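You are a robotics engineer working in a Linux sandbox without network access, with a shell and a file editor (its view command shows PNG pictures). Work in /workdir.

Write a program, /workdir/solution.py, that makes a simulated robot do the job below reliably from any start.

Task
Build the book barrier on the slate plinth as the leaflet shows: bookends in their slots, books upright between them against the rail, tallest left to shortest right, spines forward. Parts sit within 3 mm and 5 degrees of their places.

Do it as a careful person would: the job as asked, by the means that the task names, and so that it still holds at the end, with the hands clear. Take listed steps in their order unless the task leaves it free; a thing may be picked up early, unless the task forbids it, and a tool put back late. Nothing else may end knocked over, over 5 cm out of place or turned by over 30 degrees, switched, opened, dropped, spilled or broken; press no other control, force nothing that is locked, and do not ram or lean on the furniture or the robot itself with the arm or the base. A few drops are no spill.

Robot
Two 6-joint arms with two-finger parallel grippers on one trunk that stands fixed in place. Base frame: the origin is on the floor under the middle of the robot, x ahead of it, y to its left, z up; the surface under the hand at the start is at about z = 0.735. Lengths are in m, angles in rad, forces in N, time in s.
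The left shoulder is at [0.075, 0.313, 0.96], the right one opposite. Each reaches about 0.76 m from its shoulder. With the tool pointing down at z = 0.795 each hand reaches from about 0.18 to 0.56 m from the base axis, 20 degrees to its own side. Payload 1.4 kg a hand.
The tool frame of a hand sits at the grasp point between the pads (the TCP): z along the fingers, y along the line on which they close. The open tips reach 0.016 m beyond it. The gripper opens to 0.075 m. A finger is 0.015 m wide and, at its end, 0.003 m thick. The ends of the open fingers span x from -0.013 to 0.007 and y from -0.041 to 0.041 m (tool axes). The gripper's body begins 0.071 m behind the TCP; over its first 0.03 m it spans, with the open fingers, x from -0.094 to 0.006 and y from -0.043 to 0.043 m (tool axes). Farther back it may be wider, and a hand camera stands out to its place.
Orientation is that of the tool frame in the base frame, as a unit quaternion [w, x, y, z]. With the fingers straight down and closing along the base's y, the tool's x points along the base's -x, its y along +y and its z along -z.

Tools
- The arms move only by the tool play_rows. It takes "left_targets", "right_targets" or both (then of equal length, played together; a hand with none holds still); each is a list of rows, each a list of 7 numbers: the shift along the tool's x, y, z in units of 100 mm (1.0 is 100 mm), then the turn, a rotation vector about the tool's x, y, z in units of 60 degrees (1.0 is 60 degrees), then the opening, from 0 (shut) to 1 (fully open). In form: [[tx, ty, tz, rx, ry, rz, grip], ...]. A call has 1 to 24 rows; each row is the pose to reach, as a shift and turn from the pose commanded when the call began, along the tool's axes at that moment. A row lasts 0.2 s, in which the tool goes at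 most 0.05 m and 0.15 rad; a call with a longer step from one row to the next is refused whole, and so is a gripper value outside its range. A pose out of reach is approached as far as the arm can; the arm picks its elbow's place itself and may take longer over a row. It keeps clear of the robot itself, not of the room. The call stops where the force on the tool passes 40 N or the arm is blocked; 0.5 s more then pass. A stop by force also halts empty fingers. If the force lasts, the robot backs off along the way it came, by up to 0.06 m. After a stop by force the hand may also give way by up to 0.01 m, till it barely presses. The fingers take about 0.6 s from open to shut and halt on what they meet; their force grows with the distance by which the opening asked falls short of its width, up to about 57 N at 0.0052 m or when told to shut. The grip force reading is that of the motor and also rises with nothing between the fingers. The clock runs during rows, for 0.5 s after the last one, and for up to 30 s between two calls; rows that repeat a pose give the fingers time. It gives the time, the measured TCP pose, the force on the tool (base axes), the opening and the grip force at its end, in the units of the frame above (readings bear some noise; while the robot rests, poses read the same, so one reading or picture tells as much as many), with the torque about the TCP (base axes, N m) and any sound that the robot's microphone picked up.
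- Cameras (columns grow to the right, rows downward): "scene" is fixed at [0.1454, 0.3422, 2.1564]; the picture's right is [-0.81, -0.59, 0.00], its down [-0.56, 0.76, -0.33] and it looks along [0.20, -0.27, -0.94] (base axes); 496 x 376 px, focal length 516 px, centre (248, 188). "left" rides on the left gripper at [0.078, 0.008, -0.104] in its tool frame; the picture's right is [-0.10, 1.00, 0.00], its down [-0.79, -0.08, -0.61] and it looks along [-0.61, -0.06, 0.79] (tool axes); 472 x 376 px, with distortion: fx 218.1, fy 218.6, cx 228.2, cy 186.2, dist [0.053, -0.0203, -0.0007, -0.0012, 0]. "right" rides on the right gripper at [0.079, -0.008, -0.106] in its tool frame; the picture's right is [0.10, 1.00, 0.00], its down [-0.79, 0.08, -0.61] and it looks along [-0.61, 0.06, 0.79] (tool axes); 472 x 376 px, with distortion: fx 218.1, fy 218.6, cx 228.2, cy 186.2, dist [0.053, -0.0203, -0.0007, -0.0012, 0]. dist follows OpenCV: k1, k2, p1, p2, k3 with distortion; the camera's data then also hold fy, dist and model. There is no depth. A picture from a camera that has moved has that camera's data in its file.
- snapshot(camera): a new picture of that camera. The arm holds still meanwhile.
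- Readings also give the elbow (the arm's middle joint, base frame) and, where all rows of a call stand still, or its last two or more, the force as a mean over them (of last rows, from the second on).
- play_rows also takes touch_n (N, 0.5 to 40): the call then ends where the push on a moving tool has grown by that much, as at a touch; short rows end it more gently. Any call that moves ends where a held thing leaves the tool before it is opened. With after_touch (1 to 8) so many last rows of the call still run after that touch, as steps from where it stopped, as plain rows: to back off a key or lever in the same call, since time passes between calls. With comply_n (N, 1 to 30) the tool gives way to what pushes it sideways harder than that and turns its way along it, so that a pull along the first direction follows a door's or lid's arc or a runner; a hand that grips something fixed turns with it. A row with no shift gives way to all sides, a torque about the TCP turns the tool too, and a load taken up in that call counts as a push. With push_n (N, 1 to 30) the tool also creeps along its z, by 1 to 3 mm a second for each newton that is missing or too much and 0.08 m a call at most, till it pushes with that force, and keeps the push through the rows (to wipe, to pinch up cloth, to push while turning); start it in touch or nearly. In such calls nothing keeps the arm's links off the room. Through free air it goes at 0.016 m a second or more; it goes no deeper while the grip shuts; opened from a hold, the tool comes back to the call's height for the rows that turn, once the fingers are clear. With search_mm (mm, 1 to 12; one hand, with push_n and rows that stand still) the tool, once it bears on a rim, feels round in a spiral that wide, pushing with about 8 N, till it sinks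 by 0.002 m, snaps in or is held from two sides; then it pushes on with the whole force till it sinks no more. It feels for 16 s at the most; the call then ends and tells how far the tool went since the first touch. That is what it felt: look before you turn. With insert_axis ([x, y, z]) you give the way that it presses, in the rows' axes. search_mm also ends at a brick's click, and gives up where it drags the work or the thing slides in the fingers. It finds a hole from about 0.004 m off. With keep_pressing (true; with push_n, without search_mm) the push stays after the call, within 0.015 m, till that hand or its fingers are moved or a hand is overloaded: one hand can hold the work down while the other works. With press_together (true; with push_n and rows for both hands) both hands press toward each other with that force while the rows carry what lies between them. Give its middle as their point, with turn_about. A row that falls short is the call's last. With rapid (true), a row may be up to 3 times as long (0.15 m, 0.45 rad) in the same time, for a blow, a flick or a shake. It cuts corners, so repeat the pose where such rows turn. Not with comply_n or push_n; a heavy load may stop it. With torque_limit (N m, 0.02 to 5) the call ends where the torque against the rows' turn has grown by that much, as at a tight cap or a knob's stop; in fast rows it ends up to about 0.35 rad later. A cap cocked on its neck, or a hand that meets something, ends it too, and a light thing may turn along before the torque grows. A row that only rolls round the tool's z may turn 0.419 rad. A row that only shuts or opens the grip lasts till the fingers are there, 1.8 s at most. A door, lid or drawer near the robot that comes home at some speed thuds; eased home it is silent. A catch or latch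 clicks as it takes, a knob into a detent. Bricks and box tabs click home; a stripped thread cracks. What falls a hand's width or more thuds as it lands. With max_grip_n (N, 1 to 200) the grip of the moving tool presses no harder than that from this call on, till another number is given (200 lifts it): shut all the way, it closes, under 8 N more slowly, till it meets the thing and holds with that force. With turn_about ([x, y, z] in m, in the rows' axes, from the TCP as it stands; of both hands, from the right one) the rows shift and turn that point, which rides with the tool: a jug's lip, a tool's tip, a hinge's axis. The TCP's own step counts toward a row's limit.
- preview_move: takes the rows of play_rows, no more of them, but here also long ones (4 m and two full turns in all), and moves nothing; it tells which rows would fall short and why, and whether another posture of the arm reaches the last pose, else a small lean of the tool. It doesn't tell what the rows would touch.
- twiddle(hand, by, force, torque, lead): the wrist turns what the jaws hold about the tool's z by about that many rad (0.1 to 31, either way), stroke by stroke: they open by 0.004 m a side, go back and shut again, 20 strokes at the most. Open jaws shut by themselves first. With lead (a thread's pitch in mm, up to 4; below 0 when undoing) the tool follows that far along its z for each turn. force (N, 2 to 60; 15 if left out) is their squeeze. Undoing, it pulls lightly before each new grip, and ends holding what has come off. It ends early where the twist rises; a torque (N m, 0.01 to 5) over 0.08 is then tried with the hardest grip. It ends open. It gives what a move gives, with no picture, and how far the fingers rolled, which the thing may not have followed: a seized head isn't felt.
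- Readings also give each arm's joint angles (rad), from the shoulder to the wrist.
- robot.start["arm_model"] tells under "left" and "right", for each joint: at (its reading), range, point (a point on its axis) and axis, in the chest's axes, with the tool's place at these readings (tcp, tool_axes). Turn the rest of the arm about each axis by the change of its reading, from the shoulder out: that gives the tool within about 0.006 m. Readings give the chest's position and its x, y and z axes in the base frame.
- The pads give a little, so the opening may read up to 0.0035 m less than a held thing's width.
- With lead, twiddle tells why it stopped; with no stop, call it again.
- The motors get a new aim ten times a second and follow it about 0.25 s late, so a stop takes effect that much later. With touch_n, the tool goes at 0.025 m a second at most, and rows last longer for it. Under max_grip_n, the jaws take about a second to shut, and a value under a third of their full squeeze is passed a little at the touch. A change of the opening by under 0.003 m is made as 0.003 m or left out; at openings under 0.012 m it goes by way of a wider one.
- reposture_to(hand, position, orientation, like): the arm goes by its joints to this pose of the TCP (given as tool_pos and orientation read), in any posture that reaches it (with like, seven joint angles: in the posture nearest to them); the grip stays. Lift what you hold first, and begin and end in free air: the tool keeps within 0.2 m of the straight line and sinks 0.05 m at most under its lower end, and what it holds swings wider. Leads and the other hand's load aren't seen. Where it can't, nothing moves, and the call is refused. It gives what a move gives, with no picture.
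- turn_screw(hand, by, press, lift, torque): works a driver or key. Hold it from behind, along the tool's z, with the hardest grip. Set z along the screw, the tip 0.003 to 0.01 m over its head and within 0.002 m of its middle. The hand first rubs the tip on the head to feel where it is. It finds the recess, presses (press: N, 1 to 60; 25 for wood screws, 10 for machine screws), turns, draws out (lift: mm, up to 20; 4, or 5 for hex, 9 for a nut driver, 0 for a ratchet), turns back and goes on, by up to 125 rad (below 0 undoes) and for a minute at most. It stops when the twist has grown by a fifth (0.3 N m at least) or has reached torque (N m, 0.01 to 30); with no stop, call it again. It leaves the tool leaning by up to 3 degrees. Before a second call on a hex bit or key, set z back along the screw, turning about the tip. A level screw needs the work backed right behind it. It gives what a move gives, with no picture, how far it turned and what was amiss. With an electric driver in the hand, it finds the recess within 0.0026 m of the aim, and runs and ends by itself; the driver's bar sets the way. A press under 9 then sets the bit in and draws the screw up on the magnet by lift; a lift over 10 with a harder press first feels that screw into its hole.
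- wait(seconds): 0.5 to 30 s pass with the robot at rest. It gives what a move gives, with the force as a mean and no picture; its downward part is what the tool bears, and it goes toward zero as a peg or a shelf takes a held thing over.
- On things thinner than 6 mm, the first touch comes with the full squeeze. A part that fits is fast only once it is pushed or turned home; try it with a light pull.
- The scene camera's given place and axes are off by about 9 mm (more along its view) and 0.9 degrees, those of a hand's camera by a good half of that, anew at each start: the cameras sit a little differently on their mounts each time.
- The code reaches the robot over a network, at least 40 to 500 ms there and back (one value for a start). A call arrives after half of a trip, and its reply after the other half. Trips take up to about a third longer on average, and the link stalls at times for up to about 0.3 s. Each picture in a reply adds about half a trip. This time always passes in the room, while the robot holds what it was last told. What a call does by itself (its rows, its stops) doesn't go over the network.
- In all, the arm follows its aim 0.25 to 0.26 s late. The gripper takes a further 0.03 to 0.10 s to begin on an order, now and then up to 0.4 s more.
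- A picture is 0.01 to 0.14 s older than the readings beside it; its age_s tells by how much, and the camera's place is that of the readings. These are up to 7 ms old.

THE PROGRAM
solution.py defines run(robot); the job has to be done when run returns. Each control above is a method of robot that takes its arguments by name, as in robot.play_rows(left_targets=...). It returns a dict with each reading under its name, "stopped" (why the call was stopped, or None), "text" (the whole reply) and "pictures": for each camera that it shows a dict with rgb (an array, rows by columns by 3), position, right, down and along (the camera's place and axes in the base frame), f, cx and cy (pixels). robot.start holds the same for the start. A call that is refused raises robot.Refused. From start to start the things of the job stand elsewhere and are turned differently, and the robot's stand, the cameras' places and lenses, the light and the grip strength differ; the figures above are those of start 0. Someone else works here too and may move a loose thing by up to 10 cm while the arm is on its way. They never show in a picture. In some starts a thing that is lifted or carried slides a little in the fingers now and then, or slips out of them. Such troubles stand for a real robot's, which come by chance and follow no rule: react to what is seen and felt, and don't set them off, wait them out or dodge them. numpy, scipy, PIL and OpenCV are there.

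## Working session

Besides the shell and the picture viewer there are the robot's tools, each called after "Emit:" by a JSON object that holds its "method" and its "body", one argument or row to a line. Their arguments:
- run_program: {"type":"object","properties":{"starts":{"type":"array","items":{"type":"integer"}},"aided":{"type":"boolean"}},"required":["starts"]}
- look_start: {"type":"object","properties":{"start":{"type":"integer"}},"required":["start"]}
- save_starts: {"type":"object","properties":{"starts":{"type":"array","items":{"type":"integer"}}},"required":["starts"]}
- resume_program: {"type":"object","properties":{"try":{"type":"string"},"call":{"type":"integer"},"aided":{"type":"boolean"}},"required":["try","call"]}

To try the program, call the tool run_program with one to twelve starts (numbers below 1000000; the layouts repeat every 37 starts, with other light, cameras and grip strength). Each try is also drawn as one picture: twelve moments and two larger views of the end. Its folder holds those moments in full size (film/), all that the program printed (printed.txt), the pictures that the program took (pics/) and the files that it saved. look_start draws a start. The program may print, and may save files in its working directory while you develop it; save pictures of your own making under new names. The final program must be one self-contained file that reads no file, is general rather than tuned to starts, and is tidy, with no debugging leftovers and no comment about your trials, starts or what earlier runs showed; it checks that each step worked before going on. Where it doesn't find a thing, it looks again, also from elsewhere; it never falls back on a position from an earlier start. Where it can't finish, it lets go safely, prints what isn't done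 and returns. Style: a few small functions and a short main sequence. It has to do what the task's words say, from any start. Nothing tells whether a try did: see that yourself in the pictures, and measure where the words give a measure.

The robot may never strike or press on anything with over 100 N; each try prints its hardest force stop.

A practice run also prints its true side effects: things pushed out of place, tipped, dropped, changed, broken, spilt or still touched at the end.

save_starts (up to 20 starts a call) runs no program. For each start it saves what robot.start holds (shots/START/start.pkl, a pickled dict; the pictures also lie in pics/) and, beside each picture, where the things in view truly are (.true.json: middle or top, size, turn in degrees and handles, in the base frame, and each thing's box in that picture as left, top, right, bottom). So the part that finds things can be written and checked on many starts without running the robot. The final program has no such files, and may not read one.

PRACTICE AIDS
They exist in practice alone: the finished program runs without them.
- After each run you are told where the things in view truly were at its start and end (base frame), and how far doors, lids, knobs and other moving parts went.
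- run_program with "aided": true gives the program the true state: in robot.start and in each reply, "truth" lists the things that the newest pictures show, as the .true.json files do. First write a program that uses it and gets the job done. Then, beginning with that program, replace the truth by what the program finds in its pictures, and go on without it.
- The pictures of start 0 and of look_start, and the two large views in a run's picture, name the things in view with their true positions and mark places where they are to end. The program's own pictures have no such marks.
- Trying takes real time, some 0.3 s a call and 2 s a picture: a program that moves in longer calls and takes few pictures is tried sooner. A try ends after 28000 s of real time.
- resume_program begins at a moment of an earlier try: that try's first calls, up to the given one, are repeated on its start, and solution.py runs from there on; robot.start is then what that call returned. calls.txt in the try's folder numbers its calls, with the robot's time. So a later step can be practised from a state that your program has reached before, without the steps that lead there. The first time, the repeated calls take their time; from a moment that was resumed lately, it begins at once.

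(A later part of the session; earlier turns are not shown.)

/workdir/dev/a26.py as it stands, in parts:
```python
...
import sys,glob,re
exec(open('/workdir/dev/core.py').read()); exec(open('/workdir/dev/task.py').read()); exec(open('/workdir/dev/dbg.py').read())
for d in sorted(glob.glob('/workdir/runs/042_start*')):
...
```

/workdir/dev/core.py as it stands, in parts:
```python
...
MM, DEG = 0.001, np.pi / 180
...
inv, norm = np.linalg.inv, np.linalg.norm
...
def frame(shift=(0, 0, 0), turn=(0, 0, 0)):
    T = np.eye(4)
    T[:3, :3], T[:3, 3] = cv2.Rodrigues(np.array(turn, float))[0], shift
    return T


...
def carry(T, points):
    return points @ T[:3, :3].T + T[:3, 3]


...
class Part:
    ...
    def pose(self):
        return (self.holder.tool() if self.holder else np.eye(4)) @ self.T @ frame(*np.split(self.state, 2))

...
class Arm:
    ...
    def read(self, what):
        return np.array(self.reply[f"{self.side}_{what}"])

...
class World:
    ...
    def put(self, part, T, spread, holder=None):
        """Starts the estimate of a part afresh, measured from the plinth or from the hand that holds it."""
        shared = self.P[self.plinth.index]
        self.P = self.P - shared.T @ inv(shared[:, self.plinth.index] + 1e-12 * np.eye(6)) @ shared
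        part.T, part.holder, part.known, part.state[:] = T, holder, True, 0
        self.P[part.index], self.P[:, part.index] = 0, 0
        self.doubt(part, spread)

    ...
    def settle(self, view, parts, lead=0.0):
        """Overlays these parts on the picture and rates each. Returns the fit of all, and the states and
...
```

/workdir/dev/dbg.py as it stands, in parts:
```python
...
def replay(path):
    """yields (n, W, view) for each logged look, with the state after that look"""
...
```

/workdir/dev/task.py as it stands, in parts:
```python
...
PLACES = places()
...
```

Emit:
{"method": "run_program", "body": {
  "starts": [100,101,102,103,104,105,106,107,108,109,110,111],
  "aided": true
}}

```text
start 100: the program ran to its end; ended at 533 s after 281 calls; force stops 0; side effects: none; picture: runs/043_start100/film.png
truly, at the start (base frame, m): granite bookend middle [0.65, 0.284, 0.826], turned -90.0 degrees; granite bookend middle [0.65, -0.256, 0.826], turned -90.0 degrees; black pocket book middle [0.487, -0.249, 0.837], turned -90.0 degrees; white pocket book middle [0.487, 0.338, 0.833], turned -90.0 degrees; green pocket book middle [0.487, -0.371, 0.829], turned -90.0 degrees; yellow pocket book middle [0.487, 0.216, 0.825], turned -90.0 degrees; blue pocket book middle [0.475, 0.399, 0.821], turned -90.0 degrees; pink pocket book middle [0.475, -0.31, 0.817], turned -90.0 degrees; brown pocket book middle [0.475, 0.277, 0.813], turned -90.0 degrees; orange pocket book middle [0.475, -0.188, 0.809], turned -90.0 degrees; brown shipping box back bottom flap middle [0.411, -0.291, 0.612], turned to 0.0 degrees (shut 90.0, open 0.0)
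truly, at the end (base frame, m): granite bookend middle [0.474, 0.049, 0.777], turned 165.0 degrees; granite bookend middle [0.65, -0.256, 0.826], turned -90.0 degrees; black pocket book middle [0.487, -0.249, 0.837], turned -90.0 degrees; white pocket book middle [0.487, 0.338, 0.833], turned -90.0 degrees; green pocket book middle [0.487, -0.371, 0.829], turned -90.0 degrees; yellow pocket book middle [0.487, 0.216, 0.825], turned -90.0 degrees; blue pocket book middle [0.475, 0.399, 0.821], turned -90.0 degrees; pink pocket book middle [0.475, -0.31, 0.817], turned -90.0 degrees; brown pocket book middle [0.475, 0.277, 0.813], turned -90.0 degrees; orange pocket book middle [0.475, -0.188, 0.809], turned -90.0 degrees; slate plinth middle [0.48, 0.014, 0.77], turned -90.0 degrees; green project board middle [0.555, 0.014, 0.745], turned -90.0 degrees; brown shipping box left bottom flap middle [0.415, -0.086, 0.609], turned to 0.0 degrees (shut 90.0, open 0.0); brown shipping box front bottom flap middle [0.411, -0.121, 0.602], turned to 0.0 degrees (shut 90.0, open 0.0); brown shipping box back bottom flap middle [0.411, -0.291, 0.612], turned to 0.0 degrees (shut 90.0, open 0.0)
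truly, parts that move: brown shipping box back bottom flap turns from 90 (shut) to 0 (open) degrees: 0 at the start, 0 to 0 on the way, 0 at the end; brown shipping box left bottom flap turns from 90 (shut) to 0 (open) degrees: 0 at the start, 0 to 0 on the way, 0 at the end; brown shipping box front bottom flap turns from 90 (shut) to 0 (open) degrees: 0 at the start, 0 to 0 on the way, 0 at the end
Starting over with the left bookend: the left bookend has slipped in the fingers.
Starting over with the left bookend: cannot find the left bookend.
Starting over with the left bookend: cannot find the left bookend.
Starting over with the left bookend: cannot find the left bookend.
Starting over with the left bookend: cannot find the left bookend.
Starting over with the left bookend: cannot find the left bookend.
Starting over with the left bookend: cannot find the left bookend.
Starting over with the left bookend: cannot find the left bookend.
Starting over with the left bookend: cannot find the left bookend.
Starting over with the left bookend: cannot find the left bookend.
Starting over with the left bookend: cannot find the left bookend.
Starting over with the left bookend: cannot find the left bookend.
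stopped the left bookend could not be placed

start 101: the program ran to its end; ended at 119 s after 64 calls; force stops 0; side effects: none; picture: runs/043_start101/film.png
truly, at the start (base frame, m): granite bookend middle [0.65, 0.334, 0.826], turned -90.0 degrees; granite bookend middle [0.65, -0.206, 0.826], turned -90.0 degrees; black pocket book middle [0.487, -0.199, 0.837], turned -90.0 degrees; white pocket book middle [0.487, 0.388, 0.833], turned -90.0 degrees; green pocket book middle [0.487, -0.321, 0.829], turned -90.0 degrees; yellow pocket book middle [0.487, 0.266, 0.825], turned -90.0 degrees; blue pocket book middle [0.475, 0.449, 0.821], turned -90.0 degrees; pink pocket book middle [0.475, -0.26, 0.817], turned -90.0 degrees; brown pocket book middle [0.475, 0.327, 0.813], turned -90.0 degrees; orange pocket book middle [0.475, -0.138, 0.809], turned -90.0 degrees; brown shipping box back bottom flap middle [0.411, -0.241, 0.612], turned to 0.0 degrees (shut 90.0, open 0.0)
truly, at the end (base frame, m): granite bookend middle [0.475, 0.183, 0.837], turned -90.0 degrees; granite bookend middle [0.65, -0.206, 0.826], turned -90.0 degrees; black pocket book middle [0.487, -0.199, 0.837], turned -90.0 degrees; white pocket book middle [0.487, 0.388, 0.833], turned -90.0 degrees; green pocket book middle [0.487, -0.321, 0.829], turned -90.0 degrees; yellow pocket book middle [0.487, 0.266, 0.825], turned -90.0 degrees; blue pocket book middle [0.475, 0.449, 0.821], turned -90.0 degrees; pink pocket book middle [0.475, -0.26, 0.817], turned -90.0 degrees; brown pocket book middle [0.475, 0.327, 0.813], turned -90.0 degrees; orange pocket book middle [0.475, -0.138, 0.809], turned -90.0 degrees; slate plinth middle [0.48, 0.064,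 0.77], turned -90.0 degrees; green project board middle [0.555, 0.064, 0.745], turned -90.0 degrees
truly, parts that move: brown shipping box back bottom flap turns from 90 (shut) to 0 (open) degrees: 0 at the start, 0 to 0 on the way, 0 at the end; brown shipping box left bottom flap turns from 90 (shut) to 0 (open) degrees: 0 at the start, 0 to 0 on the way, 0 at the end; brown shipping box front bottom flap turns from 90 (shut) to 0 (open) degrees: 0 at the start, 0 to 0 on the way, 0 at the end
Starting over with the left bookend: the left bookend has slipped in the fingers.

start 102: the program ran to its end; ended at 147 s after 88 calls; force stops 0; side effects: none; picture: runs/043_start102/film.png
truly, at the start (base frame, m): granite bookend middle [0.6, 0.334, 0.826], turned -90.0 degrees; granite bookend middle [0.6, -0.206, 0.826], turned -90.0 degrees; black pocket book middle [0.437, -0.199, 0.837], turned -90.0 degrees; white pocket book middle [0.437, 0.388, 0.833], turned -90.0 degrees; green pocket book middle [0.437, -0.321, 0.829], turned -90.0 degrees; yellow pocket book middle [0.437, 0.266, 0.825], turned -90.0 degrees; blue pocket book middle [0.425, 0.449, 0.821], turned -90.0 degrees; pink pocket book middle [0.425, -0.26, 0.817], turned -90.0 degrees; brown pocket book middle [0.425, 0.327, 0.813], turned -90.0 degrees; orange pocket book middle [0.425, -0.138, 0.809], turned -90.0 degrees; brown shipping box back bottom flap middle [0.361, -0.241, 0.612], turned to 0.0 degrees (shut 90.0, open 0.0)
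truly, at the end (base frame, m): granite bookend middle [0.424, 0.184, 0.837], turned -90.0 degrees; granite bookend middle [0.6, -0.206, 0.826], turned -90.0 degrees; black pocket book middle [0.437, -0.199, 0.837], turned -90.0 degrees; white pocket book middle [0.437, 0.388, 0.833], turned -90.0 degrees; green pocket book middle [0.437, -0.321, 0.829], turned -90.0 degrees; yellow pocket book middle [0.437, 0.266, 0.825], turned -90.0 degrees; blue pocket book middle [0.425, 0.449, 0.821], turned -90.0 degrees; pink pocket book middle [0.425, -0.26, 0.817], turned -90.0 degrees; brown pocket book middle [0.425, 0.327, 0.813], turned -90.0 degrees; orange pocket book middle [0.425, -0.138, 0.809], turned -90.0 degrees; slate plinth middle [0.43, 0.064, 0.77], turned -90.0 degrees; green project board middle [0.505, 0.064, 0.745], turned -90.0 degrees; brown shipping box left bottom flap middle [0.365, -0.036, 0.609], turned to 0.0 degrees (shut 90.0, open 0.0); small brown board middle [0.458, 0.299, 0.604], turned 0.0 degrees; book barrier leaflet middle [0.796, 0.084, 0.868], turned -90.0 degrees; brown shipping box back bottom flap middle [0.361, -0.241, 0.612], turned to 0.0 degrees (shut 90.0, open 0.0)
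truly, parts that move: brown shipping box back bottom flap turns from 90 (shut) to 0 (open) degrees: 0 at the start, 0 to 0 on the way, 0 at the end; brown shipping box left bottom flap turns from 90 (shut) to 0 (open) degrees: 0 at the start, 0 to 0 on the way, 0 at the end; brown shipping box front bottom flap turns from 90 (shut) to 0 (open) degrees: 0 at the start, 0 to 0 on the way, 0 at the end
Starting over with the left bookend: the left bookend has slipped in the fingers.

start 103: the program ran to its end; ended at 101 s after 62 calls; force stops 0; side effects: none; picture: runs/043_start103/film.png
truly, at the start (base frame, m): granite bookend middle [0.6, 0.284, 0.826], turned -90.0 degrees; granite bookend middle [0.6, -0.256, 0.826], turned -90.0 degrees; black pocket book middle [0.437, -0.249, 0.837], turned -90.0 degrees; white pocket book middle [0.437, 0.338, 0.833], turned -90.0 degrees; green pocket book middle [0.437, -0.371, 0.829], turned -90.0 degrees; yellow pocket book middle [0.437, 0.216, 0.825], turned -90.0 degrees; blue pocket book middle [0.425, 0.399, 0.821], turned -90.0 degrees; pink pocket book middle [0.425, -0.31, 0.817], turned -90.0 degrees; brown pocket book middle [0.425, 0.277, 0.813], turned -90.0 degrees; orange pocket book middle [0.425, -0.188, 0.809], turned -90.0 degrees; brown shipping box back bottom flap middle [0.361, -0.291, 0.612], turned to 0.0 degrees (shut 90.0, open 0.0)
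truly, at the end (base frame, m): granite bookend middle [0.424, 0.133, 0.837], turned -90.0 degrees; granite bookend middle [0.6, -0.256, 0.826], turned -90.0 degrees; black pocket book middle [0.437, -0.249, 0.837], turned -90.0 degrees; white pocket book middle [0.437, 0.338, 0.833], turned -90.0 degrees; green pocket book middle [0.437, -0.371, 0.829], turned -90.0 degrees; yellow pocket book middle [0.437, 0.216, 0.825], turned -90.0 degrees; blue pocket book middle [0.425, 0.399, 0.821], turned -90.0 degrees; pink pocket book middle [0.425, -0.31, 0.817], turned -90.0 degrees; brown pocket book middle [0.425, 0.277, 0.813], turned -90.0 degrees; orange pocket book middle [0.425, -0.188, 0.809], turned -90.0 degrees; slate plinth middle [0.43, 0.014, 0.77], turned -90.0 degrees; green project board middle [0.505, 0.014, 0.745], turned -90.0 degrees; brown shipping box back bottom flap middle [0.361, -0.291, 0.612], turned to 0.0 degrees (shut 90.0, open 0.0); brown shipping box front bottom flap middle [0.361, -0.121, 0.602], turned to 0.0 degrees (shut 90.0, open 0.0); brown shipping box left bottom flap middle [0.365, -0.086, 0.609], turned to 0.0 degrees (shut 90.0, open 0.0)
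truly, parts that move: brown shipping box back bottom flap turns from 90 (shut) to 0 (open) degrees: 0 at the start, 0 to 0 on the way, 0 at the end; brown shipping box left bottom flap turns from 90 (shut) to 0 (open) degrees: 0 at the start, 0 to 0 on the way, 0 at the end; brown shipping box front bottom flap turns from 90 (shut) to 0 (open) degrees: 0 at the start, 0 to 0 on the way, 0 at the end

start 104: the program ran to its end; ended at 396 s after 243 calls; force stops 0; side effects: none; picture: runs/043_start104/film.png
truly, at the start (base frame, m): granite bookend middle [0.6, 0.334, 0.826], turned -90.0 degrees; granite bookend middle [0.6, -0.206, 0.826], turned -90.0 degrees; black pocket book middle [0.437, -0.199, 0.837], turned -90.0 degrees; white pocket book middle [0.437, 0.388, 0.833], turned -90.0 degrees; green pocket book middle [0.437, -0.321, 0.829], turned -90.0 degrees; yellow pocket book middle [0.437, 0.266, 0.825], turned -90.0 degrees; blue pocket book middle [0.425, 0.449, 0.821], turned -90.0 degrees; pink pocket book middle [0.425, -0.26, 0.817], turned -90.0 degrees; brown pocket book middle [0.425, 0.327, 0.813], turned -90.0 degrees; orange pocket book middle [0.425, -0.138, 0.809], turned -90.0 degrees; brown shipping box back bottom flap middle [0.361, -0.241, 0.612], turned to 0.0 degrees (shut 90.0, open 0.0)
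truly, at the end (base frame, m): granite bookend middle [0.424, 0.104, 0.777], turned -37.0 degrees; granite bookend middle [0.6, -0.206, 0.826], turned -90.0 degrees; black pocket book middle [0.437, -0.199, 0.837], turned -90.0 degrees; white pocket book middle [0.437, 0.388, 0.833], turned -90.0 degrees; green pocket book middle [0.437, -0.321, 0.829], turned -90.0 degrees; yellow pocket book middle [0.437, 0.266, 0.825], turned -90.0 degrees; blue pocket book middle [0.425, 0.449, 0.821], turned -90.0 degrees; pink pocket book middle [0.425, -0.26, 0.817], turned -90.0 degrees; brown pocket book middle [0.425, 0.327, 0.813], turned -90.0 degrees; orange pocket book middle [0.425, -0.138, 0.809], turned -90.0 degrees; slate plinth middle [0.43, 0.064, 0.77], turned -90.0 degrees; green project board middle [0.505, 0.064, 0.745], turned -90.0 degrees
truly, parts that move: brown shipping box back bottom flap turns from 90 (shut) to 0 (open) degrees: 0 at the start, 0 to 0 on the way, 0 at the end; brown shipping box left bottom flap turns from 90 (shut) to 0 (open) degrees: 0 at the start, 0 to 0 on the way, 0 at the end; brown shipping box front bottom flap turns from 90 (shut) to 0 (open) degrees: 0 at the start, 0 to 0 on the way, 0 at the end
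Starting over with the left bookend: the left bookend has slipped in the fingers.
Starting over with the left bookend: cannot find the left bookend.
Starting over with the left bookend: cannot find the left bookend.
Starting over with the left bookend: cannot find the left bookend.
Starting over with the left bookend: cannot find the left bookend.
Starting over with the left bookend: cannot find the left bookend.
Starting over with the left bookend: cannot find the left bookend.
Starting over with the left bookend: cannot find the left bookend.
Starting over with the left bookend: cannot find the left bookend.
Starting over with the left bookend: cannot find the left bookend.
Starting over with the left bookend: cannot find the left bookend.
Starting over with the left bookend: cannot find the left bookend.
stopped the left bookend could not be placed

start 105: the program ran to its end; ended at 116 s after 63 calls; force stops 0; side effects: none; picture: runs/043_start105/film.png
truly, at the start (base frame, m): granite bookend middle [0.6, 0.334, 0.826], turned -90.0 degrees; granite bookend middle [0.6, -0.206, 0.826], turned -90.0 degrees; black pocket book middle [0.437, -0.199, 0.837], turned -90.0 degrees; white pocket book middle [0.437, 0.388, 0.833], turned -90.0 degrees; green pocket book middle [0.437, -0.321, 0.829], turned -90.0 degrees; yellow pocket book middle [0.437, 0.266, 0.825], turned -90.0 degrees; blue pocket book middle [0.425, 0.449, 0.821], turned -90.0 degrees; pink pocket book middle [0.425, -0.26, 0.817], turned -90.0 degrees; brown pocket book middle [0.425, 0.327, 0.813], turned -90.0 degrees; orange pocket book middle [0.425, -0.138, 0.809], turned -90.0 degrees; slate plinth middle [0.43, 0.064, 0.77], turned -90.0 degrees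; green project board middle [0.505, 0.064, 0.745], turned -90.0 degrees; old mobile phone middle [0.376, 0.209, 0.619], turned 0.0 degrees; small brown board middle [0.458, 0.299, 0.604], turned 0.0 degrees
truly, at the end (base frame, m): granite bookend middle [0.425, 0.184, 0.837], turned -90.0 degrees; granite bookend middle [0.6, -0.206, 0.826], turned -90.0 degrees; black pocket book middle [0.437, -0.199, 0.837], turned -90.0 degrees; white pocket book middle [0.437, 0.388, 0.833], turned -90.0 degrees; green pocket book middle [0.437, -0.321, 0.829], turned -90.0 degrees; yellow pocket book middle [0.437, 0.266, 0.825], turned -90.0 degrees; blue pocket book middle [0.425, 0.449, 0.821], turned -90.0 degrees; pink pocket book middle [0.425, -0.26, 0.817], turned -90.0 degrees; brown pocket book middle [0.425, 0.327, 0.813], turned -90.0 degrees; orange pocket book middle [0.425, -0.138, 0.809], turned -90.0 degrees; slate plinth middle [0.43, 0.064, 0.77], turned -90.0 degrees; green project board middle [0.505, 0.064, 0.745], turned -90.0 degrees; old mobile phone middle [0.376, 0.209, 0.619], turned 0.0 degrees; small brown board middle [0.458, 0.299, 0.604], turned 0.0 degrees; book barrier leaflet middle [0.797, 0.044, 0.868], turned -85.0 degrees
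Starting over with the left bookend: the left bookend has slipped in the fingers.

start 106: the program ran to its end; ended at 115 s after 66 calls; force stops 0; side effects: none; picture: runs/043_start106/film.png
truly, at the start (base frame, m): granite bookend middle [0.65, 0.334, 0.826], turned -90.0 degrees; granite bookend middle [0.65, -0.206, 0.826], turned -90.0 degrees; black pocket book middle [0.487, -0.199, 0.837], turned -90.0 degrees; white pocket book middle [0.487, 0.388, 0.833], turned -90.0 degrees; green pocket book middle [0.487, -0.321, 0.829], turned -90.0 degrees; yellow pocket book middle [0.487, 0.266, 0.825], turned -90.0 degrees; blue pocket book middle [0.475, 0.449, 0.821], turned -90.0 degrees; pink pocket book middle [0.475, -0.26, 0.817], turned -90.0 degrees; brown pocket book middle [0.475, 0.327, 0.813], turned -90.0 degrees; orange pocket book middle [0.475, -0.138, 0.809], turned -90.0 degrees; brown shipping box back bottom flap middle [0.411, -0.241, 0.612], turned to 0.0 degrees (shut 90.0, open 0.0)
truly, at the end (base frame, m): granite bookend middle [0.475, 0.183, 0.837], turned -90.0 degrees; granite bookend middle [0.65, -0.206, 0.826], turned -90.0 degrees; black pocket book middle [0.487, -0.199, 0.837], turned -90.0 degrees; white pocket book middle [0.487, 0.388, 0.833], turned -90.0 degrees; green pocket book middle [0.487, -0.321, 0.829], turned -90.0 degrees; yellow pocket book middle [0.487, 0.266, 0.825], turned -90.0 degrees; blue pocket book middle [0.475, 0.449, 0.821], turned -90.0 degrees; pink pocket book middle [0.475, -0.26, 0.817], turned -90.0 degrees; brown pocket book middle [0.475, 0.327, 0.813], turned -90.0 degrees; orange pocket book middle [0.475, -0.138, 0.809], turned -90.0 degrees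; slate plinth middle [0.48, 0.064, 0.77], turned -90.0 degrees; green project board middle [0.555, 0.064, 0.745], turned -90.0 degrees
truly, parts that move: brown shipping box back bottom flap turns from 90 (shut) to 0 (open) degrees: 0 at the start, 0 to 0 on the way, 0 at the end; brown shipping box left bottom flap turns from 90 (shut) to 0 (open) degrees: 0 at the start, 0 to 0 on the way, 0 at the end; brown shipping box front bottom flap turns from 90 (shut) to 0 (open) degrees: 0 at the start, 0 to 0 on the way, 0 at the end
Starting over with the left bookend: the left bookend has slipped in the fingers.

start 107: the program ran to its end; ended at 152 s after 101 calls; force stops 0; side effects: none; picture: runs/043_start107/film.png
truly, at the start (base frame, m): granite bookend middle [0.6, 0.334, 0.826], turned -90.0 degrees; granite bookend middle [0.6, -0.206, 0.826], turned -90.0 degrees; black pocket book middle [0.437, -0.199, 0.837], turned -90.0 degrees; white pocket book middle [0.437, 0.388, 0.833], turned -90.0 degrees; green pocket book middle [0.437, -0.321, 0.829], turned -90.0 degrees; yellow pocket book middle [0.437, 0.266, 0.825], turned -90.0 degrees; blue pocket book middle [0.425, 0.449, 0.821], turned -90.0 degrees; pink pocket book middle [0.425, -0.26, 0.817], turned -90.0 degrees; brown pocket book middle [0.425, 0.327, 0.813], turned -90.0 degrees; orange pocket book middle [0.425, -0.138, 0.809], turned -90.0 degrees; brown shipping box back bottom flap middle [0.361, -0.241, 0.612], turned to 0.0 degrees (shut 90.0, open 0.0)
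truly, at the end (base frame, m): granite bookend middle [0.424, 0.183, 0.837], turned -90.0 degrees; granite bookend middle [0.6, -0.206, 0.826], turned -90.0 degrees; black pocket book middle [0.437, -0.199, 0.837], turned -90.0 degrees; white pocket book middle [0.437, 0.388, 0.833], turned -90.0 degrees; green pocket book middle [0.437, -0.321, 0.829], turned -90.0 degrees; yellow pocket book middle [0.437, 0.266, 0.825], turned -90.0 degrees; blue pocket book middle [0.425, 0.449, 0.821], turned -90.0 degrees; pink pocket book middle [0.425, -0.26, 0.817], turned -90.0 degrees; brown pocket book middle [0.425, 0.327, 0.813], turned -90.0 degrees; orange pocket book middle [0.425, -0.138, 0.809], turned -90.0 degrees; slate plinth middle [0.43, 0.064, 0.77], turned -90.0 degrees; green project board middle [0.505, 0.064, 0.745], turned -90.0 degrees
truly, parts that move: brown shipping box back bottom flap turns from 90 (shut) to 0 (open) degrees: 0 at the start, 0 to 0 on the way, 0 at the end; brown shipping box left bottom flap turns from 90 (shut) to 0 (open) degrees: 0 at the start, 0 to 0 on the way, 0 at the end; brown shipping box front bottom flap turns from 90 (shut) to 0 (open) degrees: 0 at the start, 0 to 0 on the way, 0 at the end
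Starting over with the left bookend: the left bookend has slipped in the fingers.

start 108: the program ran to its end; ended at 125 s after 63 calls; force stops 0; side effects: none; picture: runs/043_start108/film.png
truly, at the start (base frame, m): granite bookend middle [0.6, 0.334, 0.826], turned -90.0 degrees; granite bookend middle [0.6, -0.206, 0.826], turned -90.0 degrees; black pocket book middle [0.437, -0.199, 0.837], turned -90.0 degrees; white pocket book middle [0.437, 0.388, 0.833], turned -90.0 degrees; green pocket book middle [0.437, -0.321, 0.829], turned -90.0 degrees; yellow pocket book middle [0.437, 0.266, 0.825], turned -90.0 degrees; blue pocket book middle [0.425, 0.449, 0.821], turned -90.0 degrees; pink pocket book middle [0.425, -0.26, 0.817], turned -90.0 degrees; brown pocket book middle [0.425, 0.327, 0.813], turned -90.0 degrees; orange pocket book middle [0.425, -0.138, 0.809], turned -90.0 degrees
truly, at the end (base frame, m): granite bookend middle [0.424, 0.184, 0.837], turned -90.0 degrees; granite bookend middle [0.6, -0.206, 0.826], turned -90.0 degrees; black pocket book middle [0.437, -0.199, 0.837], turned -90.0 degrees; white pocket book middle [0.437, 0.388, 0.833], turned -90.0 degrees; green pocket book middle [0.437, -0.321, 0.829], turned -90.0 degrees; yellow pocket book middle [0.437, 0.266, 0.825], turned -90.0 degrees; blue pocket book middle [0.425, 0.449, 0.821], turned -90.0 degrees; pink pocket book middle [0.425, -0.26, 0.817], turned -90.0 degrees; brown pocket book middle [0.425, 0.327, 0.813], turned -90.0 degrees; orange pocket book middle [0.425, -0.138, 0.809], turned -90.0 degrees; slate plinth middle [0.43, 0.064, 0.77], turned -90.0 degrees; green project board middle [0.505, 0.064, 0.745],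 turned -90.0 degrees; book barrier leaflet middle [0.8, 0.164, 0.868], turned -94.0 degrees
truly, parts that move: brown shipping box left bottom flap turns from 90 (shut) to 0 (open) degrees: 0 at the start, 0 to 0 on the way, 0 at the end; brown shipping box front bottom flap turns from 90 (shut) to 0 (open) degrees: 0 at the start, 0 to 0 on the way, 0 at the end
Starting over with the left bookend: the left bookend has slipped in the fingers.

start 109: the program ran to its end; ended at 98 s after 61 calls; force stops 0; side effects: none; picture: runs/043_start109/film.png
truly, at the start (base frame, m): granite bookend middle [0.6, 0.334, 0.826], turned -90.0 degrees; granite bookend middle [0.6, -0.206, 0.826], turned -90.0 degrees; black pocket book middle [0.437, -0.199, 0.837], turned -90.0 degrees; white pocket book middle [0.437, 0.388, 0.833], turned -90.0 degrees; green pocket book middle [0.437, -0.321, 0.829], turned -90.0 degrees; yellow pocket book middle [0.437, 0.266, 0.825], turned -90.0 degrees; blue pocket book middle [0.425, 0.449, 0.821], turned -90.0 degrees; pink pocket book middle [0.425, -0.26, 0.817], turned -90.0 degrees; brown pocket book middle [0.425, 0.327, 0.813], turned -90.0 degrees; orange pocket book middle [0.425, -0.138, 0.809], turned -90.0 degrees; brown shipping box back bottom flap middle [0.361, -0.241, 0.612], turned to 0.0 degrees (shut 90.0, open 0.0)
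truly, at the end (base frame, m): granite bookend middle [0.424, 0.183, 0.837], turned -90.0 degrees; granite bookend middle [0.6, -0.206, 0.826], turned -90.0 degrees; black pocket book middle [0.437, -0.199, 0.837], turned -90.0 degrees; white pocket book middle [0.437, 0.388, 0.833], turned -90.0 degrees; green pocket book middle [0.437, -0.321, 0.829], turned -90.0 degrees; yellow pocket book middle [0.437, 0.266, 0.825], turned -90.0 degrees; blue pocket book middle [0.425, 0.449, 0.821], turned -90.0 degrees; pink pocket book middle [0.425, -0.26, 0.817], turned -90.0 degrees; brown pocket book middle [0.425, 0.327, 0.813], turned -90.0 degrees; orange pocket book middle [0.425, -0.138, 0.809], turned -90.0 degrees; slate plinth middle [0.43, 0.064, 0.77], turned -90.0 degrees; green project board middle [0.505, 0.064, 0.745], turned -90.0 degrees; brown shipping box back bottom flap middle [0.361, -0.241, 0.612], turned to 0.0 degrees (shut 90.0, open 0.0); brown shipping box left bottom flap middle [0.365, -0.036, 0.609], turned to 0.0 degrees (shut 90.0, open 0.0); small brown board middle [0.458, 0.299, 0.604], turned 0.0 degrees; book barrier leaflet middle [0.811, 0.107, 0.868], turned -91.0 degrees
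truly, parts that move: brown shipping box back bottom flap turns from 90 (shut) to 0 (open) degrees: 0 at the start, 0 to 0 on the way, 0 at the end; brown shipping box left bottom flap turns from 90 (shut) to 0 (open) degrees: 0 at the start, 0 to 0 on the way, 0 at the end; brown shipping box front bottom flap turns from 90 (shut) to 0 (open) degrees: 0 at the start, 0 to 0 on the way, 0 at the end

start 110: the program ran to its end; ended at 580 s after 323 calls; force stops 0; side effects: none; picture: runs/043_start110/film.png
truly, at the start (base frame, m): granite bookend middle [0.6, 0.334, 0.826], turned -90.0 degrees; granite bookend middle [0.6, -0.206, 0.826], turned -90.0 degrees; black pocket book middle [0.437, -0.199, 0.837], turned -90.0 degrees; white pocket book middle [0.437, 0.388, 0.833], turned -90.0 degrees; green pocket book middle [0.437, -0.321, 0.829], turned -90.0 degrees; yellow pocket book middle [0.437, 0.266, 0.825], turned -90.0 degrees; blue pocket book middle [0.425, 0.449, 0.821], turned -90.0 degrees; pink pocket book middle [0.425, -0.26, 0.817], turned -90.0 degrees; brown pocket book middle [0.425, 0.327, 0.813], turned -90.0 degrees; orange pocket book middle [0.425, -0.138, 0.809], turned -90.0 degrees
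truly, at the end (base frame, m): granite bookend middle [0.391, 0.192, 0.844], turned -83.0 degrees; granite bookend middle [0.6, -0.206, 0.826], turned -90.0 degrees; black pocket book middle [0.437, -0.199, 0.837], turned -90.0 degrees; white pocket book middle [0.437, 0.388, 0.833], turned -90.0 degrees; green pocket book middle [0.437, -0.321, 0.829], turned -90.0 degrees; yellow pocket book middle [0.437, 0.266, 0.825], turned -90.0 degrees; blue pocket book middle [0.425, 0.449, 0.821], turned -90.0 degrees; pink pocket book middle [0.425, -0.26, 0.817], turned -90.0 degrees; brown pocket book middle [0.425, 0.327, 0.813], turned -90.0 degrees; orange pocket book middle [0.425, -0.138, 0.809], turned -90.0 degrees; slate plinth middle [0.412, 0.074, 0.77], turned -83.0 degrees; green project board middle [0.505, 0.064, 0.745], turned -90.0 degrees; book barrier leaflet middle [0.822, 0.1, 0.868], turned -84.0 degrees
truly, parts that move: brown shipping box left bottom flap turns from 90 (shut) to 0 (open) degrees: 0 at the start, 0 to 0 on the way, 0 at the end; brown shipping box front bottom flap turns from 90 (shut) to 0 (open) degrees: 0 at the start, 0 to 0 on the way, 0 at the end
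Starting over with the left bookend: the left bookend has slipped in the fingers.
Starting over with the left bookend: cannot find the left bookend.
Starting over with the left bookend: cannot find the left bookend.
Starting over with the left bookend: cannot find the left bookend.
Starting over with the left bookend: cannot find the left bookend.
Starting over with the left bookend: cannot find the left bookend.
Starting over with the left bookend: cannot find the left bookend.
Starting over with the left bookend: cannot find the left bookend.
Starting over with the left bookend: cannot find the left bookend.
Starting over with the left bookend: cannot find the left bookend.
Starting over with the left bookend: cannot find the left bookend.
Starting over with the left bookend: cannot find the left bookend.
stopped the left bookend could not be placed

start 111: the program ran to its end; ended at 439 s after 260 calls; force stops 0; side effects: none; picture: runs/043_start111/film.png
truly, at the start (base frame, m): granite bookend middle [0.6, 0.284, 0.826], turned -90.0 degrees; granite bookend middle [0.6, -0.256, 0.826], turned -90.0 degrees; black pocket book middle [0.437, -0.249, 0.837], turned -90.0 degrees; white pocket book middle [0.437, 0.338, 0.833], turned -90.0 degrees; green pocket book middle [0.437, -0.371, 0.829], turned -90.0 degrees; yellow pocket book middle [0.437, 0.216, 0.825], turned -90.0 degrees; blue pocket book middle [0.425, 0.399, 0.821], turned -90.0 degrees; pink pocket book middle [0.425, -0.31, 0.817], turned -90.0 degrees; brown pocket book middle [0.425, 0.277, 0.813], turned -90.0 degrees; orange pocket book middle [0.425, -0.188, 0.809], turned -90.0 degrees
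truly, at the end (base frame, m): granite bookend middle [0.429, 0.051, 0.777], turned 172.0 degrees; granite bookend middle [0.6, -0.256, 0.826], turned -90.0 degrees; black pocket book middle [0.437, -0.249, 0.837], turned -90.0 degrees; white pocket book middle [0.437, 0.338, 0.833], turned -90.0 degrees; green pocket book middle [0.437, -0.371, 0.829], turned -90.0 degrees; yellow pocket book middle [0.437, 0.216, 0.825], turned -90.0 degrees; blue pocket book middle [0.425, 0.399, 0.821], turned -90.0 degrees; pink pocket book middle [0.425, -0.31, 0.817], turned -90.0 degrees; brown pocket book middle [0.425, 0.277, 0.813], turned -90.0 degrees; orange pocket book middle [0.425, -0.188, 0.809], turned -90.0 degrees; slate plinth middle [0.43, 0.014, 0.77], turned -90.0 degrees; green project board middle [0.505, 0.014, 0.745], turned -90.0 degrees
Starting over with the left bookend: the left bookend has slipped in the fingers.
Starting over with the left bookend: cannot find the left bookend.
Starting over with the left bookend: cannot find the left bookend.
Starting over with the left bookend: cannot find the left bookend.
Starting over with the left bookend: cannot find the left bookend.
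Starting over with the left bookend: cannot find the left bookend.
Starting over with the left bookend: cannot find the left bookend.
Starting over with the left bookend: cannot find the left bookend.
Starting over with the left bookend: cannot find the left bookend.
Starting over with the left bookend: cannot find the left bookend.
Starting over with the left bookend: cannot find the left bookend.
Starting over with the left bookend: cannot find the left bookend.
stopped the left bookend could not be placed
```

```bash
cd /workdir && for d in runs/043_start1{00,04,10,11}; do echo $d; awk '/FAULT/{f=1} f' $d/notes.txt | grep -vE "search|imprint|^#[0-9]+ look" | head -26 | cut -c1-170; done
```

```text
runs/043_start100
FAULT open 2
#50 l at [505.2 144.5 959.6] err [16.2 -6.6 30.4] [-2.8 -5.8  0. ] F [-0.7  1.  -0.8] g 0.0
#51 l at [503.  146.9 947.7] err [14.  -4.2 23.4] [-2.1 -4.5  0.2] F [ 2.  -0.2  0.4] g 0.0
#52 l at [498.3 160.1 936.8] err [ 9.3  6.8 15.4] [ 1.  -3.   1.1] F [-0.8 -1.  -0.9] g 0.0
!! insert the left bookend has slipped in the fingers
PRINT Starting over with the left bookend: the left bookend has slipped in the fingers.
>> put_back left bookend
>> let_go left bookend
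#54 l at [498.5 160.3 937.2]  F [-0.5 -0.1  0.5] g 0.0339
#55 l at [498.1 159.6 968. ] err [-0.5 -0.6 -4. ] [0.2 0.3 0.2] F [ 0.2 -0.3 -0.5] g 0.0339
#56 l at [ 299.5  379.7 1028. ] err [-0.5 -0.3 -2. ] [0.2 0.3 0.2] F [ 0.2  0.3 -1.3] g 0.0745
#57 r at [ 301.7 -380.8 1030.2] err [ 1.7 -0.8  0.2] [-0.1 -0.1 -0. ] F [ 0.2 -0.3  0.7] g 0.0751
>> inspect left bookend
#58 l at [431.7  92.9 976.1] err [-0.5 -0.4 -1.9] [-0.1  0.1 -0. ] F [ 2.  -1.9  0.5] g 0.0745
      sunk False 0.18 [10.4  9.2 13.   0.   0.   1. ]
      left bookend: est [  5.6 128.6 106.5] rot [0. 0. 1.]  true [-6. 35. 33.] yaw 75.0 tilt 90  diff [11.6 93.6 73.5]
      off left bookend [10.4  9.2 13.   0.   0.   1. ]
      left bookend: est [  5.6 128.6 106.5] rot [0. 0. 1.]  true [-6. 35. 33.] yaw 75.0 tilt 90  diff [11.6 93.6 73.5]
PRINT Starting over with the left bookend: cannot find the left bookend.
#61 l at [431.3  90.8 994. ] err [-0.4 -1.2 -1.1] [-0.1 -0.2  0.1] F [ 0.9 -0.5 -0.3] g 0.0745
#62 l at [ 299.1  380.6 1029.4] err [-0.9  0.6 -0.6] [-0.1  0.1  0.4] F [ 0.4 -0.4 -1. ] g 0.0745
>> survey
#63 l at [ 318.8   60.1 1018.7] err [-1.2  0.1 -1.3] [ 0.  -0.1 -0.3] F [-0.7  0.8  0.2] g 0.0745
#65 l at [ 380.2   20.  1001.2] err [ 0.2 -0.   1.2] [-0.4  0.1 -0. ] F [-0.8  1.2 -0.6] g 0.0745
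#67 l at [ 278.1  197.2 1000.4] err [-1.9 -2.8  0.4] [ 0.5 -0.1 -0. ] F [ 0.2  1.1 -0.6] g 0.0745
#69 l at [ 299.8  379.3 1031. ] err [-0.2 -0.7  1. ] [0.1 0.2 0. ] F [-2.1 -0.2 -1.5] g 0.0745
runs/043_start104
FAULT open 3
#52 l at [461.1 191.1 957.7] err [19.4 -4.9 28.1] [-1.8 -6.2  0.2] F [-1.   0.1 -0.3] g 0.0
#53 l at [456.9 192.2 946. ] err [15.1 -3.8 21.5] [-1.5 -5.1  0.3] F [0.4 0.2 0. ] g 0.0
#54 l at [453.3 205.9 936.8] err [11.6  7.6 15. ] [ 1.1 -3.8  1.3] F [-0.5 -1.5  1. ] g 0.0
!! insert the left bookend has slipped in the fingers
PRINT Starting over with the left bookend: the left bookend has slipped in the fingers.
>> put_back left bookend
>> let_go left bookend
#56 l at [452.6 206.3 935.6]  F [-0.5  0.8 -0.7] g 0.0341
#57 l at [451.9 207.1 967.8] err [-0.7  0.8 -4.5] [ 0.   0.1 -0.1] F [-0.5 -0.7  0.5] g 0.0341
#58 l at [ 299.7  380.  1027.4] err [-0.3  0.  -2.6] [-0.1  0.3  0.1] F [ 0.2 -0.3  0.1] g 0.075
#59 r at [ 300.8 -382.4 1028.7] err [ 0.8 -2.4 -1.3] [-0.1  0.1 -0.5] F [-0.4  0.8  0.1] g 0.075
>> inspect left bookend
#60 l at [388.  140.6 977.9] err [-1.4  0.9 -0.1] [-0.4  0.3 -0.3] F [-1.4  2.3 -1.2] g 0.075
      sunk False 0.17 [14.6 10.4 13.   0.   0.   1.2]
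      left bookend: est [  9.8 129.8 106.5] rot [0.  0.  1.2]  true [-6. 40. 33.] yaw 53.0 tilt 90  diff [15.8 89.8 73.5]
      off left bookend [14.6 10.4 13.   0.   0.   1.2]
      left bookend: est [  9.8 129.8 106.5] rot [0.  0.  1.2]  true [-6. 40. 33.] yaw 53.0 tilt 90  diff [15.8 89.8 73.5]
PRINT Starting over with the left bookend: cannot find the left bookend.
#63 l at [390.5 141.6 992.7] err [ 0.4  0.9 -2.4] [-0.   0.2  0.2] F [-0.2  0.6 -0.4] g 0.075
#64 l at [ 299.5  379.2 1028.1] err [-0.5 -0.8 -1.9] [ 0.2  0.1 -0.1] F [-0.8 -0.2 -0.9] g 0.075
>> survey
#65 l at [ 319.7   61.1 1020.8] err [-0.3  1.1  0.8] [-0.  -0.1 -0. ] F [ 0.   0.7 -0.3] g 0.075
#67 l at [ 380.2   19.9 1001.1] err [ 0.2 -0.1  1.1] [-0.2 -0.1 -0.1] F [-1.1  0.9  0.2] g 0.075
#69 l at [279.5 200.2 998.6] err [-0.5  0.2 -1.4] [0.2 0.  0.2] F [ 0.  -1.   0.5] g 0.075
#71 l at [ 298.7  378.8 1029. ] err [-1.3 -1.2 -1. ] [ 0.1 -0.3 -0. ] F [ 0.   0.3 -1.3] g 0.075
runs/043_start110
FAULT open 2
#51 l at [438.7 200.6 930.7] err [ 6.3 -0.7  8.7] [-1.  -1.7  0.6] F [ 0.1 -1.5 -0.3] g 0.0174
!! insert the left bookend has slipped in the fingers
PRINT Starting over with the left bookend: the left bookend has slipped in the fingers.
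>> put_back left bookend
#53 l at [436.5 200.4 933.6] err [ -2.4  -0.4 -12.4] [ 0.1  1.3 -0.1] F [ 0.1 -0.3 -7.9] g 0.0174
#54 l at [436.7 210.5 932.6] err [  0.2 -14.9  -1. ] [-2.5  0.3 -0.4] F [ 0.5 -4.  -4.4] g 0.0174
#55 l at [404.9 211.5 947.9] err [-31.8   1.  -46.8] [ 0.5 10.9  1.7] F [  0.2  -3.  -19.6] g 0.0178
#56 l at [399.  215.1 935. ] err [-5.9  3.7 -3. ] [0.5 1.8 1.3] F [-1.   0.1  1. ] g 0.0174
#57 l at [404.2 215.  933.3] err [-0.7  3.5  8.4] [ 0.  -0.   1.6] F [-0.7  0.2  4.5] g 0.0178
#58 l at [404.3 216.1 933.9] err [0.1 1.1 0.5] [0.1 0.  0.5] F [ 0.6 -0.7 -1.3] g 0.0174
>> let_go left bookend
#59 l at [404.3 216.1 933.8]  F [0.2 0.3 0.1] g 0.0337
#60 l at [403.3 216.  947.3] err [-1.  -0.1 -3.2] [-0.   0.4 -0. ] F [-0.6  0.2 -0.1] g 0.0337
#61 l at [ 301.9  379.7 1026.8] err [ 1.9 -0.3 -3.2] [-0.2  0.6  0.1] F [-0.9 -0.5 -0.2] g 0.0751
#62 r at [ 300.6 -378.5 1028.1] err [ 0.6  1.5 -1.9] [-0.   0.3  0.2] F [-0.5  0.4  0.1] g 0.0751
>> inspect left bookend
#63 l at [286.7 133.1 953.1] err [ 0.6 -0.2 -0.9] [ 0.   0.4 -0.2] F [-0.3 -0.1  0.1] g 0.0751
      sunk False 0.91 [-79.4   0.9 -11.    0.    0.    2.5]
      left bookend: est [-84.2 120.3  82.5] rot [0.  0.  2.5]  true [-21. 118. 100.] yaw 7.0 tilt 10  diff [-63.2   2.3 -17.5]
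      off left bookend [-79.4   0.9 -11.    0.    0.    2.5]
      left bookend: est [-84.2 120.3  82.5] rot [0.  0.  2.5]  true [-21. 118. 100.] yaw 7.0 tilt 10  diff [-63.2   2.3 -17.5]
#65 l at [388.  167.6 953.8] err [ 0.2  0.2 -0.2] [ 0.3 -0.1 -0. ] F [-0.4  0.9 -1.1] g 0.0751
      sunk False 0.34 [ 22.4  35.1 -11.    0.    0.    1. ]
      left bookend: est [ 17.6 154.5  82.5] rot [0. 0. 1.]  true [-21. 118. 100.] yaw 7.0 tilt 10  diff [ 38.6  36.5 -17.5]
      off left bookend [ 22.4  35.1 -11.    0.    0.    1. ]
runs/043_start111
FAULT open 2
#49 l at [455.8 141.3 959.1] err [18.6 -7.8 29.5] [-2.8 -6.4  0.2] F [-1.1  0.4 -1. ] g 0.0
#50 l at [451.5 142.  946.8] err [14.3 -7.1 22.3] [-2.1 -4.7  0.1] F [-0.5  0.  -0.5] g 0.0
#51 l at [447.5 156.  936.9] err [10.2  4.6 15.2] [ 0.8 -3.3  1.3] F [ 1.  -0.9  1. ] g 0.0
!! insert the left bookend has slipped in the fingers
PRINT Starting over with the left bookend: the left bookend has slipped in the fingers.
>> put_back left bookend
>> let_go left bookend
#53 l at [447.8 156.8 937. ]  F [-0.7 -0.1 -0.5] g 0.0339
#54 l at [449.  156.1 968.4] err [ 1.1 -0.7 -3.5] [ 0.2  0.3 -0.1] F [ 0.7  1.1 -0.4] g 0.0339
#55 l at [ 300.6  380.2 1027.2] err [ 0.6  0.2 -2.8] [-0.4  0.3  0.2] F [ 0.3 -0.1 -0.5] g 0.0749
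#56 r at [ 298.7 -379.  1028.1] err [-1.3  1.  -1.9] [0.1 0.1 0.2] F [ 1.4  0.6 -0.7] g 0.0749
>> inspect left bookend
#57 l at [382.1  88.3 976.4] err [-0.8 -0.5 -1.6] [-0.6  0.1 -0.2] F [-0.2  1.1  0.1] g 0.0749
      sunk False 0.15 [12.2  6.7 13.   0.   0.   1. ]
      left bookend: est [  7.4 126.1 106.5] rot [0. 0. 1.]  true [-1. 37. 33.] yaw 82.0 tilt 90  diff [ 8.4 89.1 73.5]
      off left bookend [12.2  6.7 13.   0.   0.   1. ]
      left bookend: est [  7.4 126.1 106.5] rot [0. 0. 1.]  true [-1. 37. 33.] yaw 82.0 tilt 90  diff [ 8.4 89.1 73.5]
PRINT Starting over with the left bookend: cannot find the left bookend.
#60 l at [382.6  89.5 994.4] err [-0.3  1.2 -0.7] [0.1 0.1 0.2] F [-0.1 -2.   0.4] g 0.0749
#61 l at [ 300.9  381.9 1027. ] err [ 0.9  1.9 -3. ] [ 0.  -0.2 -0. ] F [ 0.8  0.4 -0.1] g 0.0749
>> survey
#62 l at [ 320.4   60.5 1019.7] err [ 0.4  0.5 -0.3] [ 0.  -0.5 -0.1] F [-0.2 -0.9  0.2] g 0.0749
#64 l at [ 379.2   20.  1001.3] err [-0.8 -0.   1.3] [-0.1  0.2 -0.4] F [-0.8  1.9 -1.7] g 0.0749
#66 l at [ 279.9  198.8 1000.2] err [-0.1 -1.2  0.2] [ 0.4 -0.   0.2] F [ 0.7 -0.5 -0.3] g 0.0749
#68 l at [ 298.5  378.7 1028. ] err [-1.5 -1.3 -2. ] [0.2 0.  0.1] F [-1.7 -0.2 -0.7] g 0.0749
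```

```bash
cd /workdir && cat > dev/a27.py <<'EOF'
"""stances on the looks after a fault"""
import sys,glob,re
exec(open('/workdir/dev/core.py').read()); exec(open('/workdir/dev/task.py').read()); exec(open('/workdir/dev/dbg.py').read())
for d in sorted(glob.glob('/workdir/runs/04[23]_start*')):
    L=open(d+'/notes.txt').read().splitlines(); want={}; cur=None; on=False
    for i,l in enumerate(L):
        if 'FAULT' in l: on=True
        if l.startswith('>> '): cur=l
        if on and l.startswith('#') and ' look ' in l and cur.split()[1] in('inspect',) and 'bookend' in cur:
            tr=[x for x in L[i+1:i+4] if 'bookend: est' in x]
            if tr and abs(float(tr[0].split('true')[1].split('[')[1].split(']')[0].split()[1])-119)<15: want[int(l.split()[0][1:])]=(cur.split()[1],tr[0].split('true')[1])
    want=dict(list(want.items())[:2])
    for n,W,v in replay(d):
        if n not in want: continue
        e=W.parts['left bookend']; out=''
        for x,z,pitch in ((0, 0, 0), (-12, 7.4, 9.5), (4, 6.7, -8.6)):
            W.put(e,W.plinth.pose()@PLACES[e.name] @ frame((x * MM, 0, z * MM), (0, pitch * DEG, 0)),(0.4+0.6*abs(x),0.4,float(sys.argv[1]),1,1,0.6)); f,x,P=W.settle(v,[e]); keep=W.x.copy(); W.x[:]=x
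            c=carry(inv(W.plinth.pose())@e.pose(),np.array([0,0,0.0825]))*1000; W.x[:]=keep
            out+=f'  {f:.2f} {np.round(c)}'
        print(d[-12:],n,out,'|',want[n][1][:36])
EOF
python dev/a27.py 2
```

```text
042_start100 59   0.30 [ -4. 118.  96.]  0.87 [ -5. 119. 101.]  0.27 [-12. 117.  96.] |  [ -5. 119. 100.] yaw 0.0 tilt 10  d
042_start101 63   0.86 [ -4. 119.  94.]  0.57 [  2. 123.  95.]  0.68 [-11. 115.  97.] |  [ -6. 119.  93.] yaw 0.0 tilt 0  di
042_start102 64   0.84 [ -5. 120.  94.]  0.46 [ -1. 123.  95.]  0.62 [-11. 115.  96.] |  [ -5. 120.  93.] yaw 0.0 tilt 0  di
042_start104 62   0.91 [ -5. 119.  94.]  0.40 [  0. 123.  95.]  0.71 [ -9. 115.  96.] |  [ -6. 119.  93.] yaw 0.0 tilt 0  di
042_start105 58   0.31 [ -3. 117.  98.]  0.86 [ -2. 119. 100.]  0.22 [-18. 121.  98.] |  [ -4. 119. 100.] yaw 0.0 tilt 10  d
042_start105 60   0.33 [ -4. 116.  96.]  0.88 [ -2. 119. 100.]  0.24 [-16. 119.  94.] |  [ -4. 119. 100.] yaw 0.0 tilt 10  d
042_start106 56   0.29 [ -3. 118.  98.]  0.81 [ -3. 119. 101.]  0.21 [-19. 121.  97.] |  [ -2. 120. 100.] yaw 0.0 tilt 9  di
042_start107 63   0.88 [ -5. 119.  94.]  0.40 [ -2. 123.  95.]  0.64 [-10. 115.  96.] |  [ -6. 119.  93.] yaw 0.0 tilt 0  di
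042_start108 60   0.89 [ -5. 119.  94.]  0.48 [  1. 124.  94.]  0.71 [-10. 115.  96.] |  [ -6. 119.  93.] yaw 0.0 tilt 0  di
042_start110 62   0.92 [ -5. 119.  94.]  0.40 [ -0. 123.  95.]  0.70 [ -9. 116.  96.] |  [ -5. 119.  93.] yaw 0.0 tilt 0  di
042_start110 131   0.28 [ -5. 120.  92.]  0.87 [-16. 119. 102.]  0.30 [-12. 122. 105.] |  [-16. 119. 101.] yaw 0.0 tilt 12  d
042_start111 63   0.89 [ -5. 119.  94.]  0.43 [ -0. 123.  95.]  0.65 [-10. 115.  97.] |  [ -5. 119.  93.] yaw 0.0 tilt 0  di
042_start111 73   0.83 [ -5. 119.  95.]  0.33 [ -5. 121.  96.]  0.73 [ -9. 116.  97.] |  [ -5. 119.  93.] yaw 0.0 tilt 0  di
043_start101 62   0.90 [ -5. 119.  94.]  0.55 [  3. 123.  95.]  0.71 [-11. 115.  96.] |  [ -5. 119.  93.] yaw 0.0 tilt 0  di
043_start101 64   0.88 [ -4. 120.  94.]  0.63 [  7. 125. 100.]  0.65 [-12. 115.  97.] |  [ -5. 119.  93.] yaw 0.0 tilt 0  di
043_start102 60   0.32 [ -4. 118.  95.]  0.87 [ -7. 119. 100.]  0.25 [-13. 117.  95.] |  [ -7. 119. 100.] yaw 0.0 tilt 10  d
043_start105 61   0.88 [ -5. 120.  94.]  0.47 [ -2. 123.  95.]  0.65 [-10. 115.  97.] |  [ -5. 120.  93.] yaw 0.0 tilt 0  di
043_start105 63   0.87 [ -4. 120.  94.]  0.63 [  6. 125. 102.]  0.67 [-12. 115.  96.] |  [ -5. 120.  93.] yaw 0.0 tilt 0  di
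043_start106 64   0.83 [ -5. 120.  94.]  0.40 [ -3. 123.  95.]  0.63 [-10. 116.  97.] |  [ -5. 119.  93.] yaw 0.0 tilt 0  di
043_start106 66   0.83 [ -5. 120.  94.]  0.48 [  2. 123.  95.]  0.62 [-11. 116.  96.] |  [ -5. 119.  93.] yaw 0.0 tilt 0  di
043_start108 61   0.90 [ -5. 119.  94.]  0.42 [ -1. 123.  95.]  0.65 [-10. 115.  97.] |  [ -6. 120.  93.] yaw 0.0 tilt 0  di
043_start108 63   0.89 [ -5. 120.  94.]  0.64 [  6. 125.  98.]  0.67 [-12. 115.  97.] |  [ -6. 120.  93.] yaw 0.0 tilt 0  di
043_start110 64   0.25 [ -6. 121.  95.]  0.27 [-10. 121.  95.]  0.21 [-16. 117.  99.] |  [-21. 118. 100.] yaw 7.0 tilt 10  d
043_start110 66   0.28 [ -6. 122.  97.]  0.47 [ -8. 124. 103.]  0.23 [-14. 118. 100.] |  [-21. 118. 100.] yaw 7.0 tilt 10  d
```

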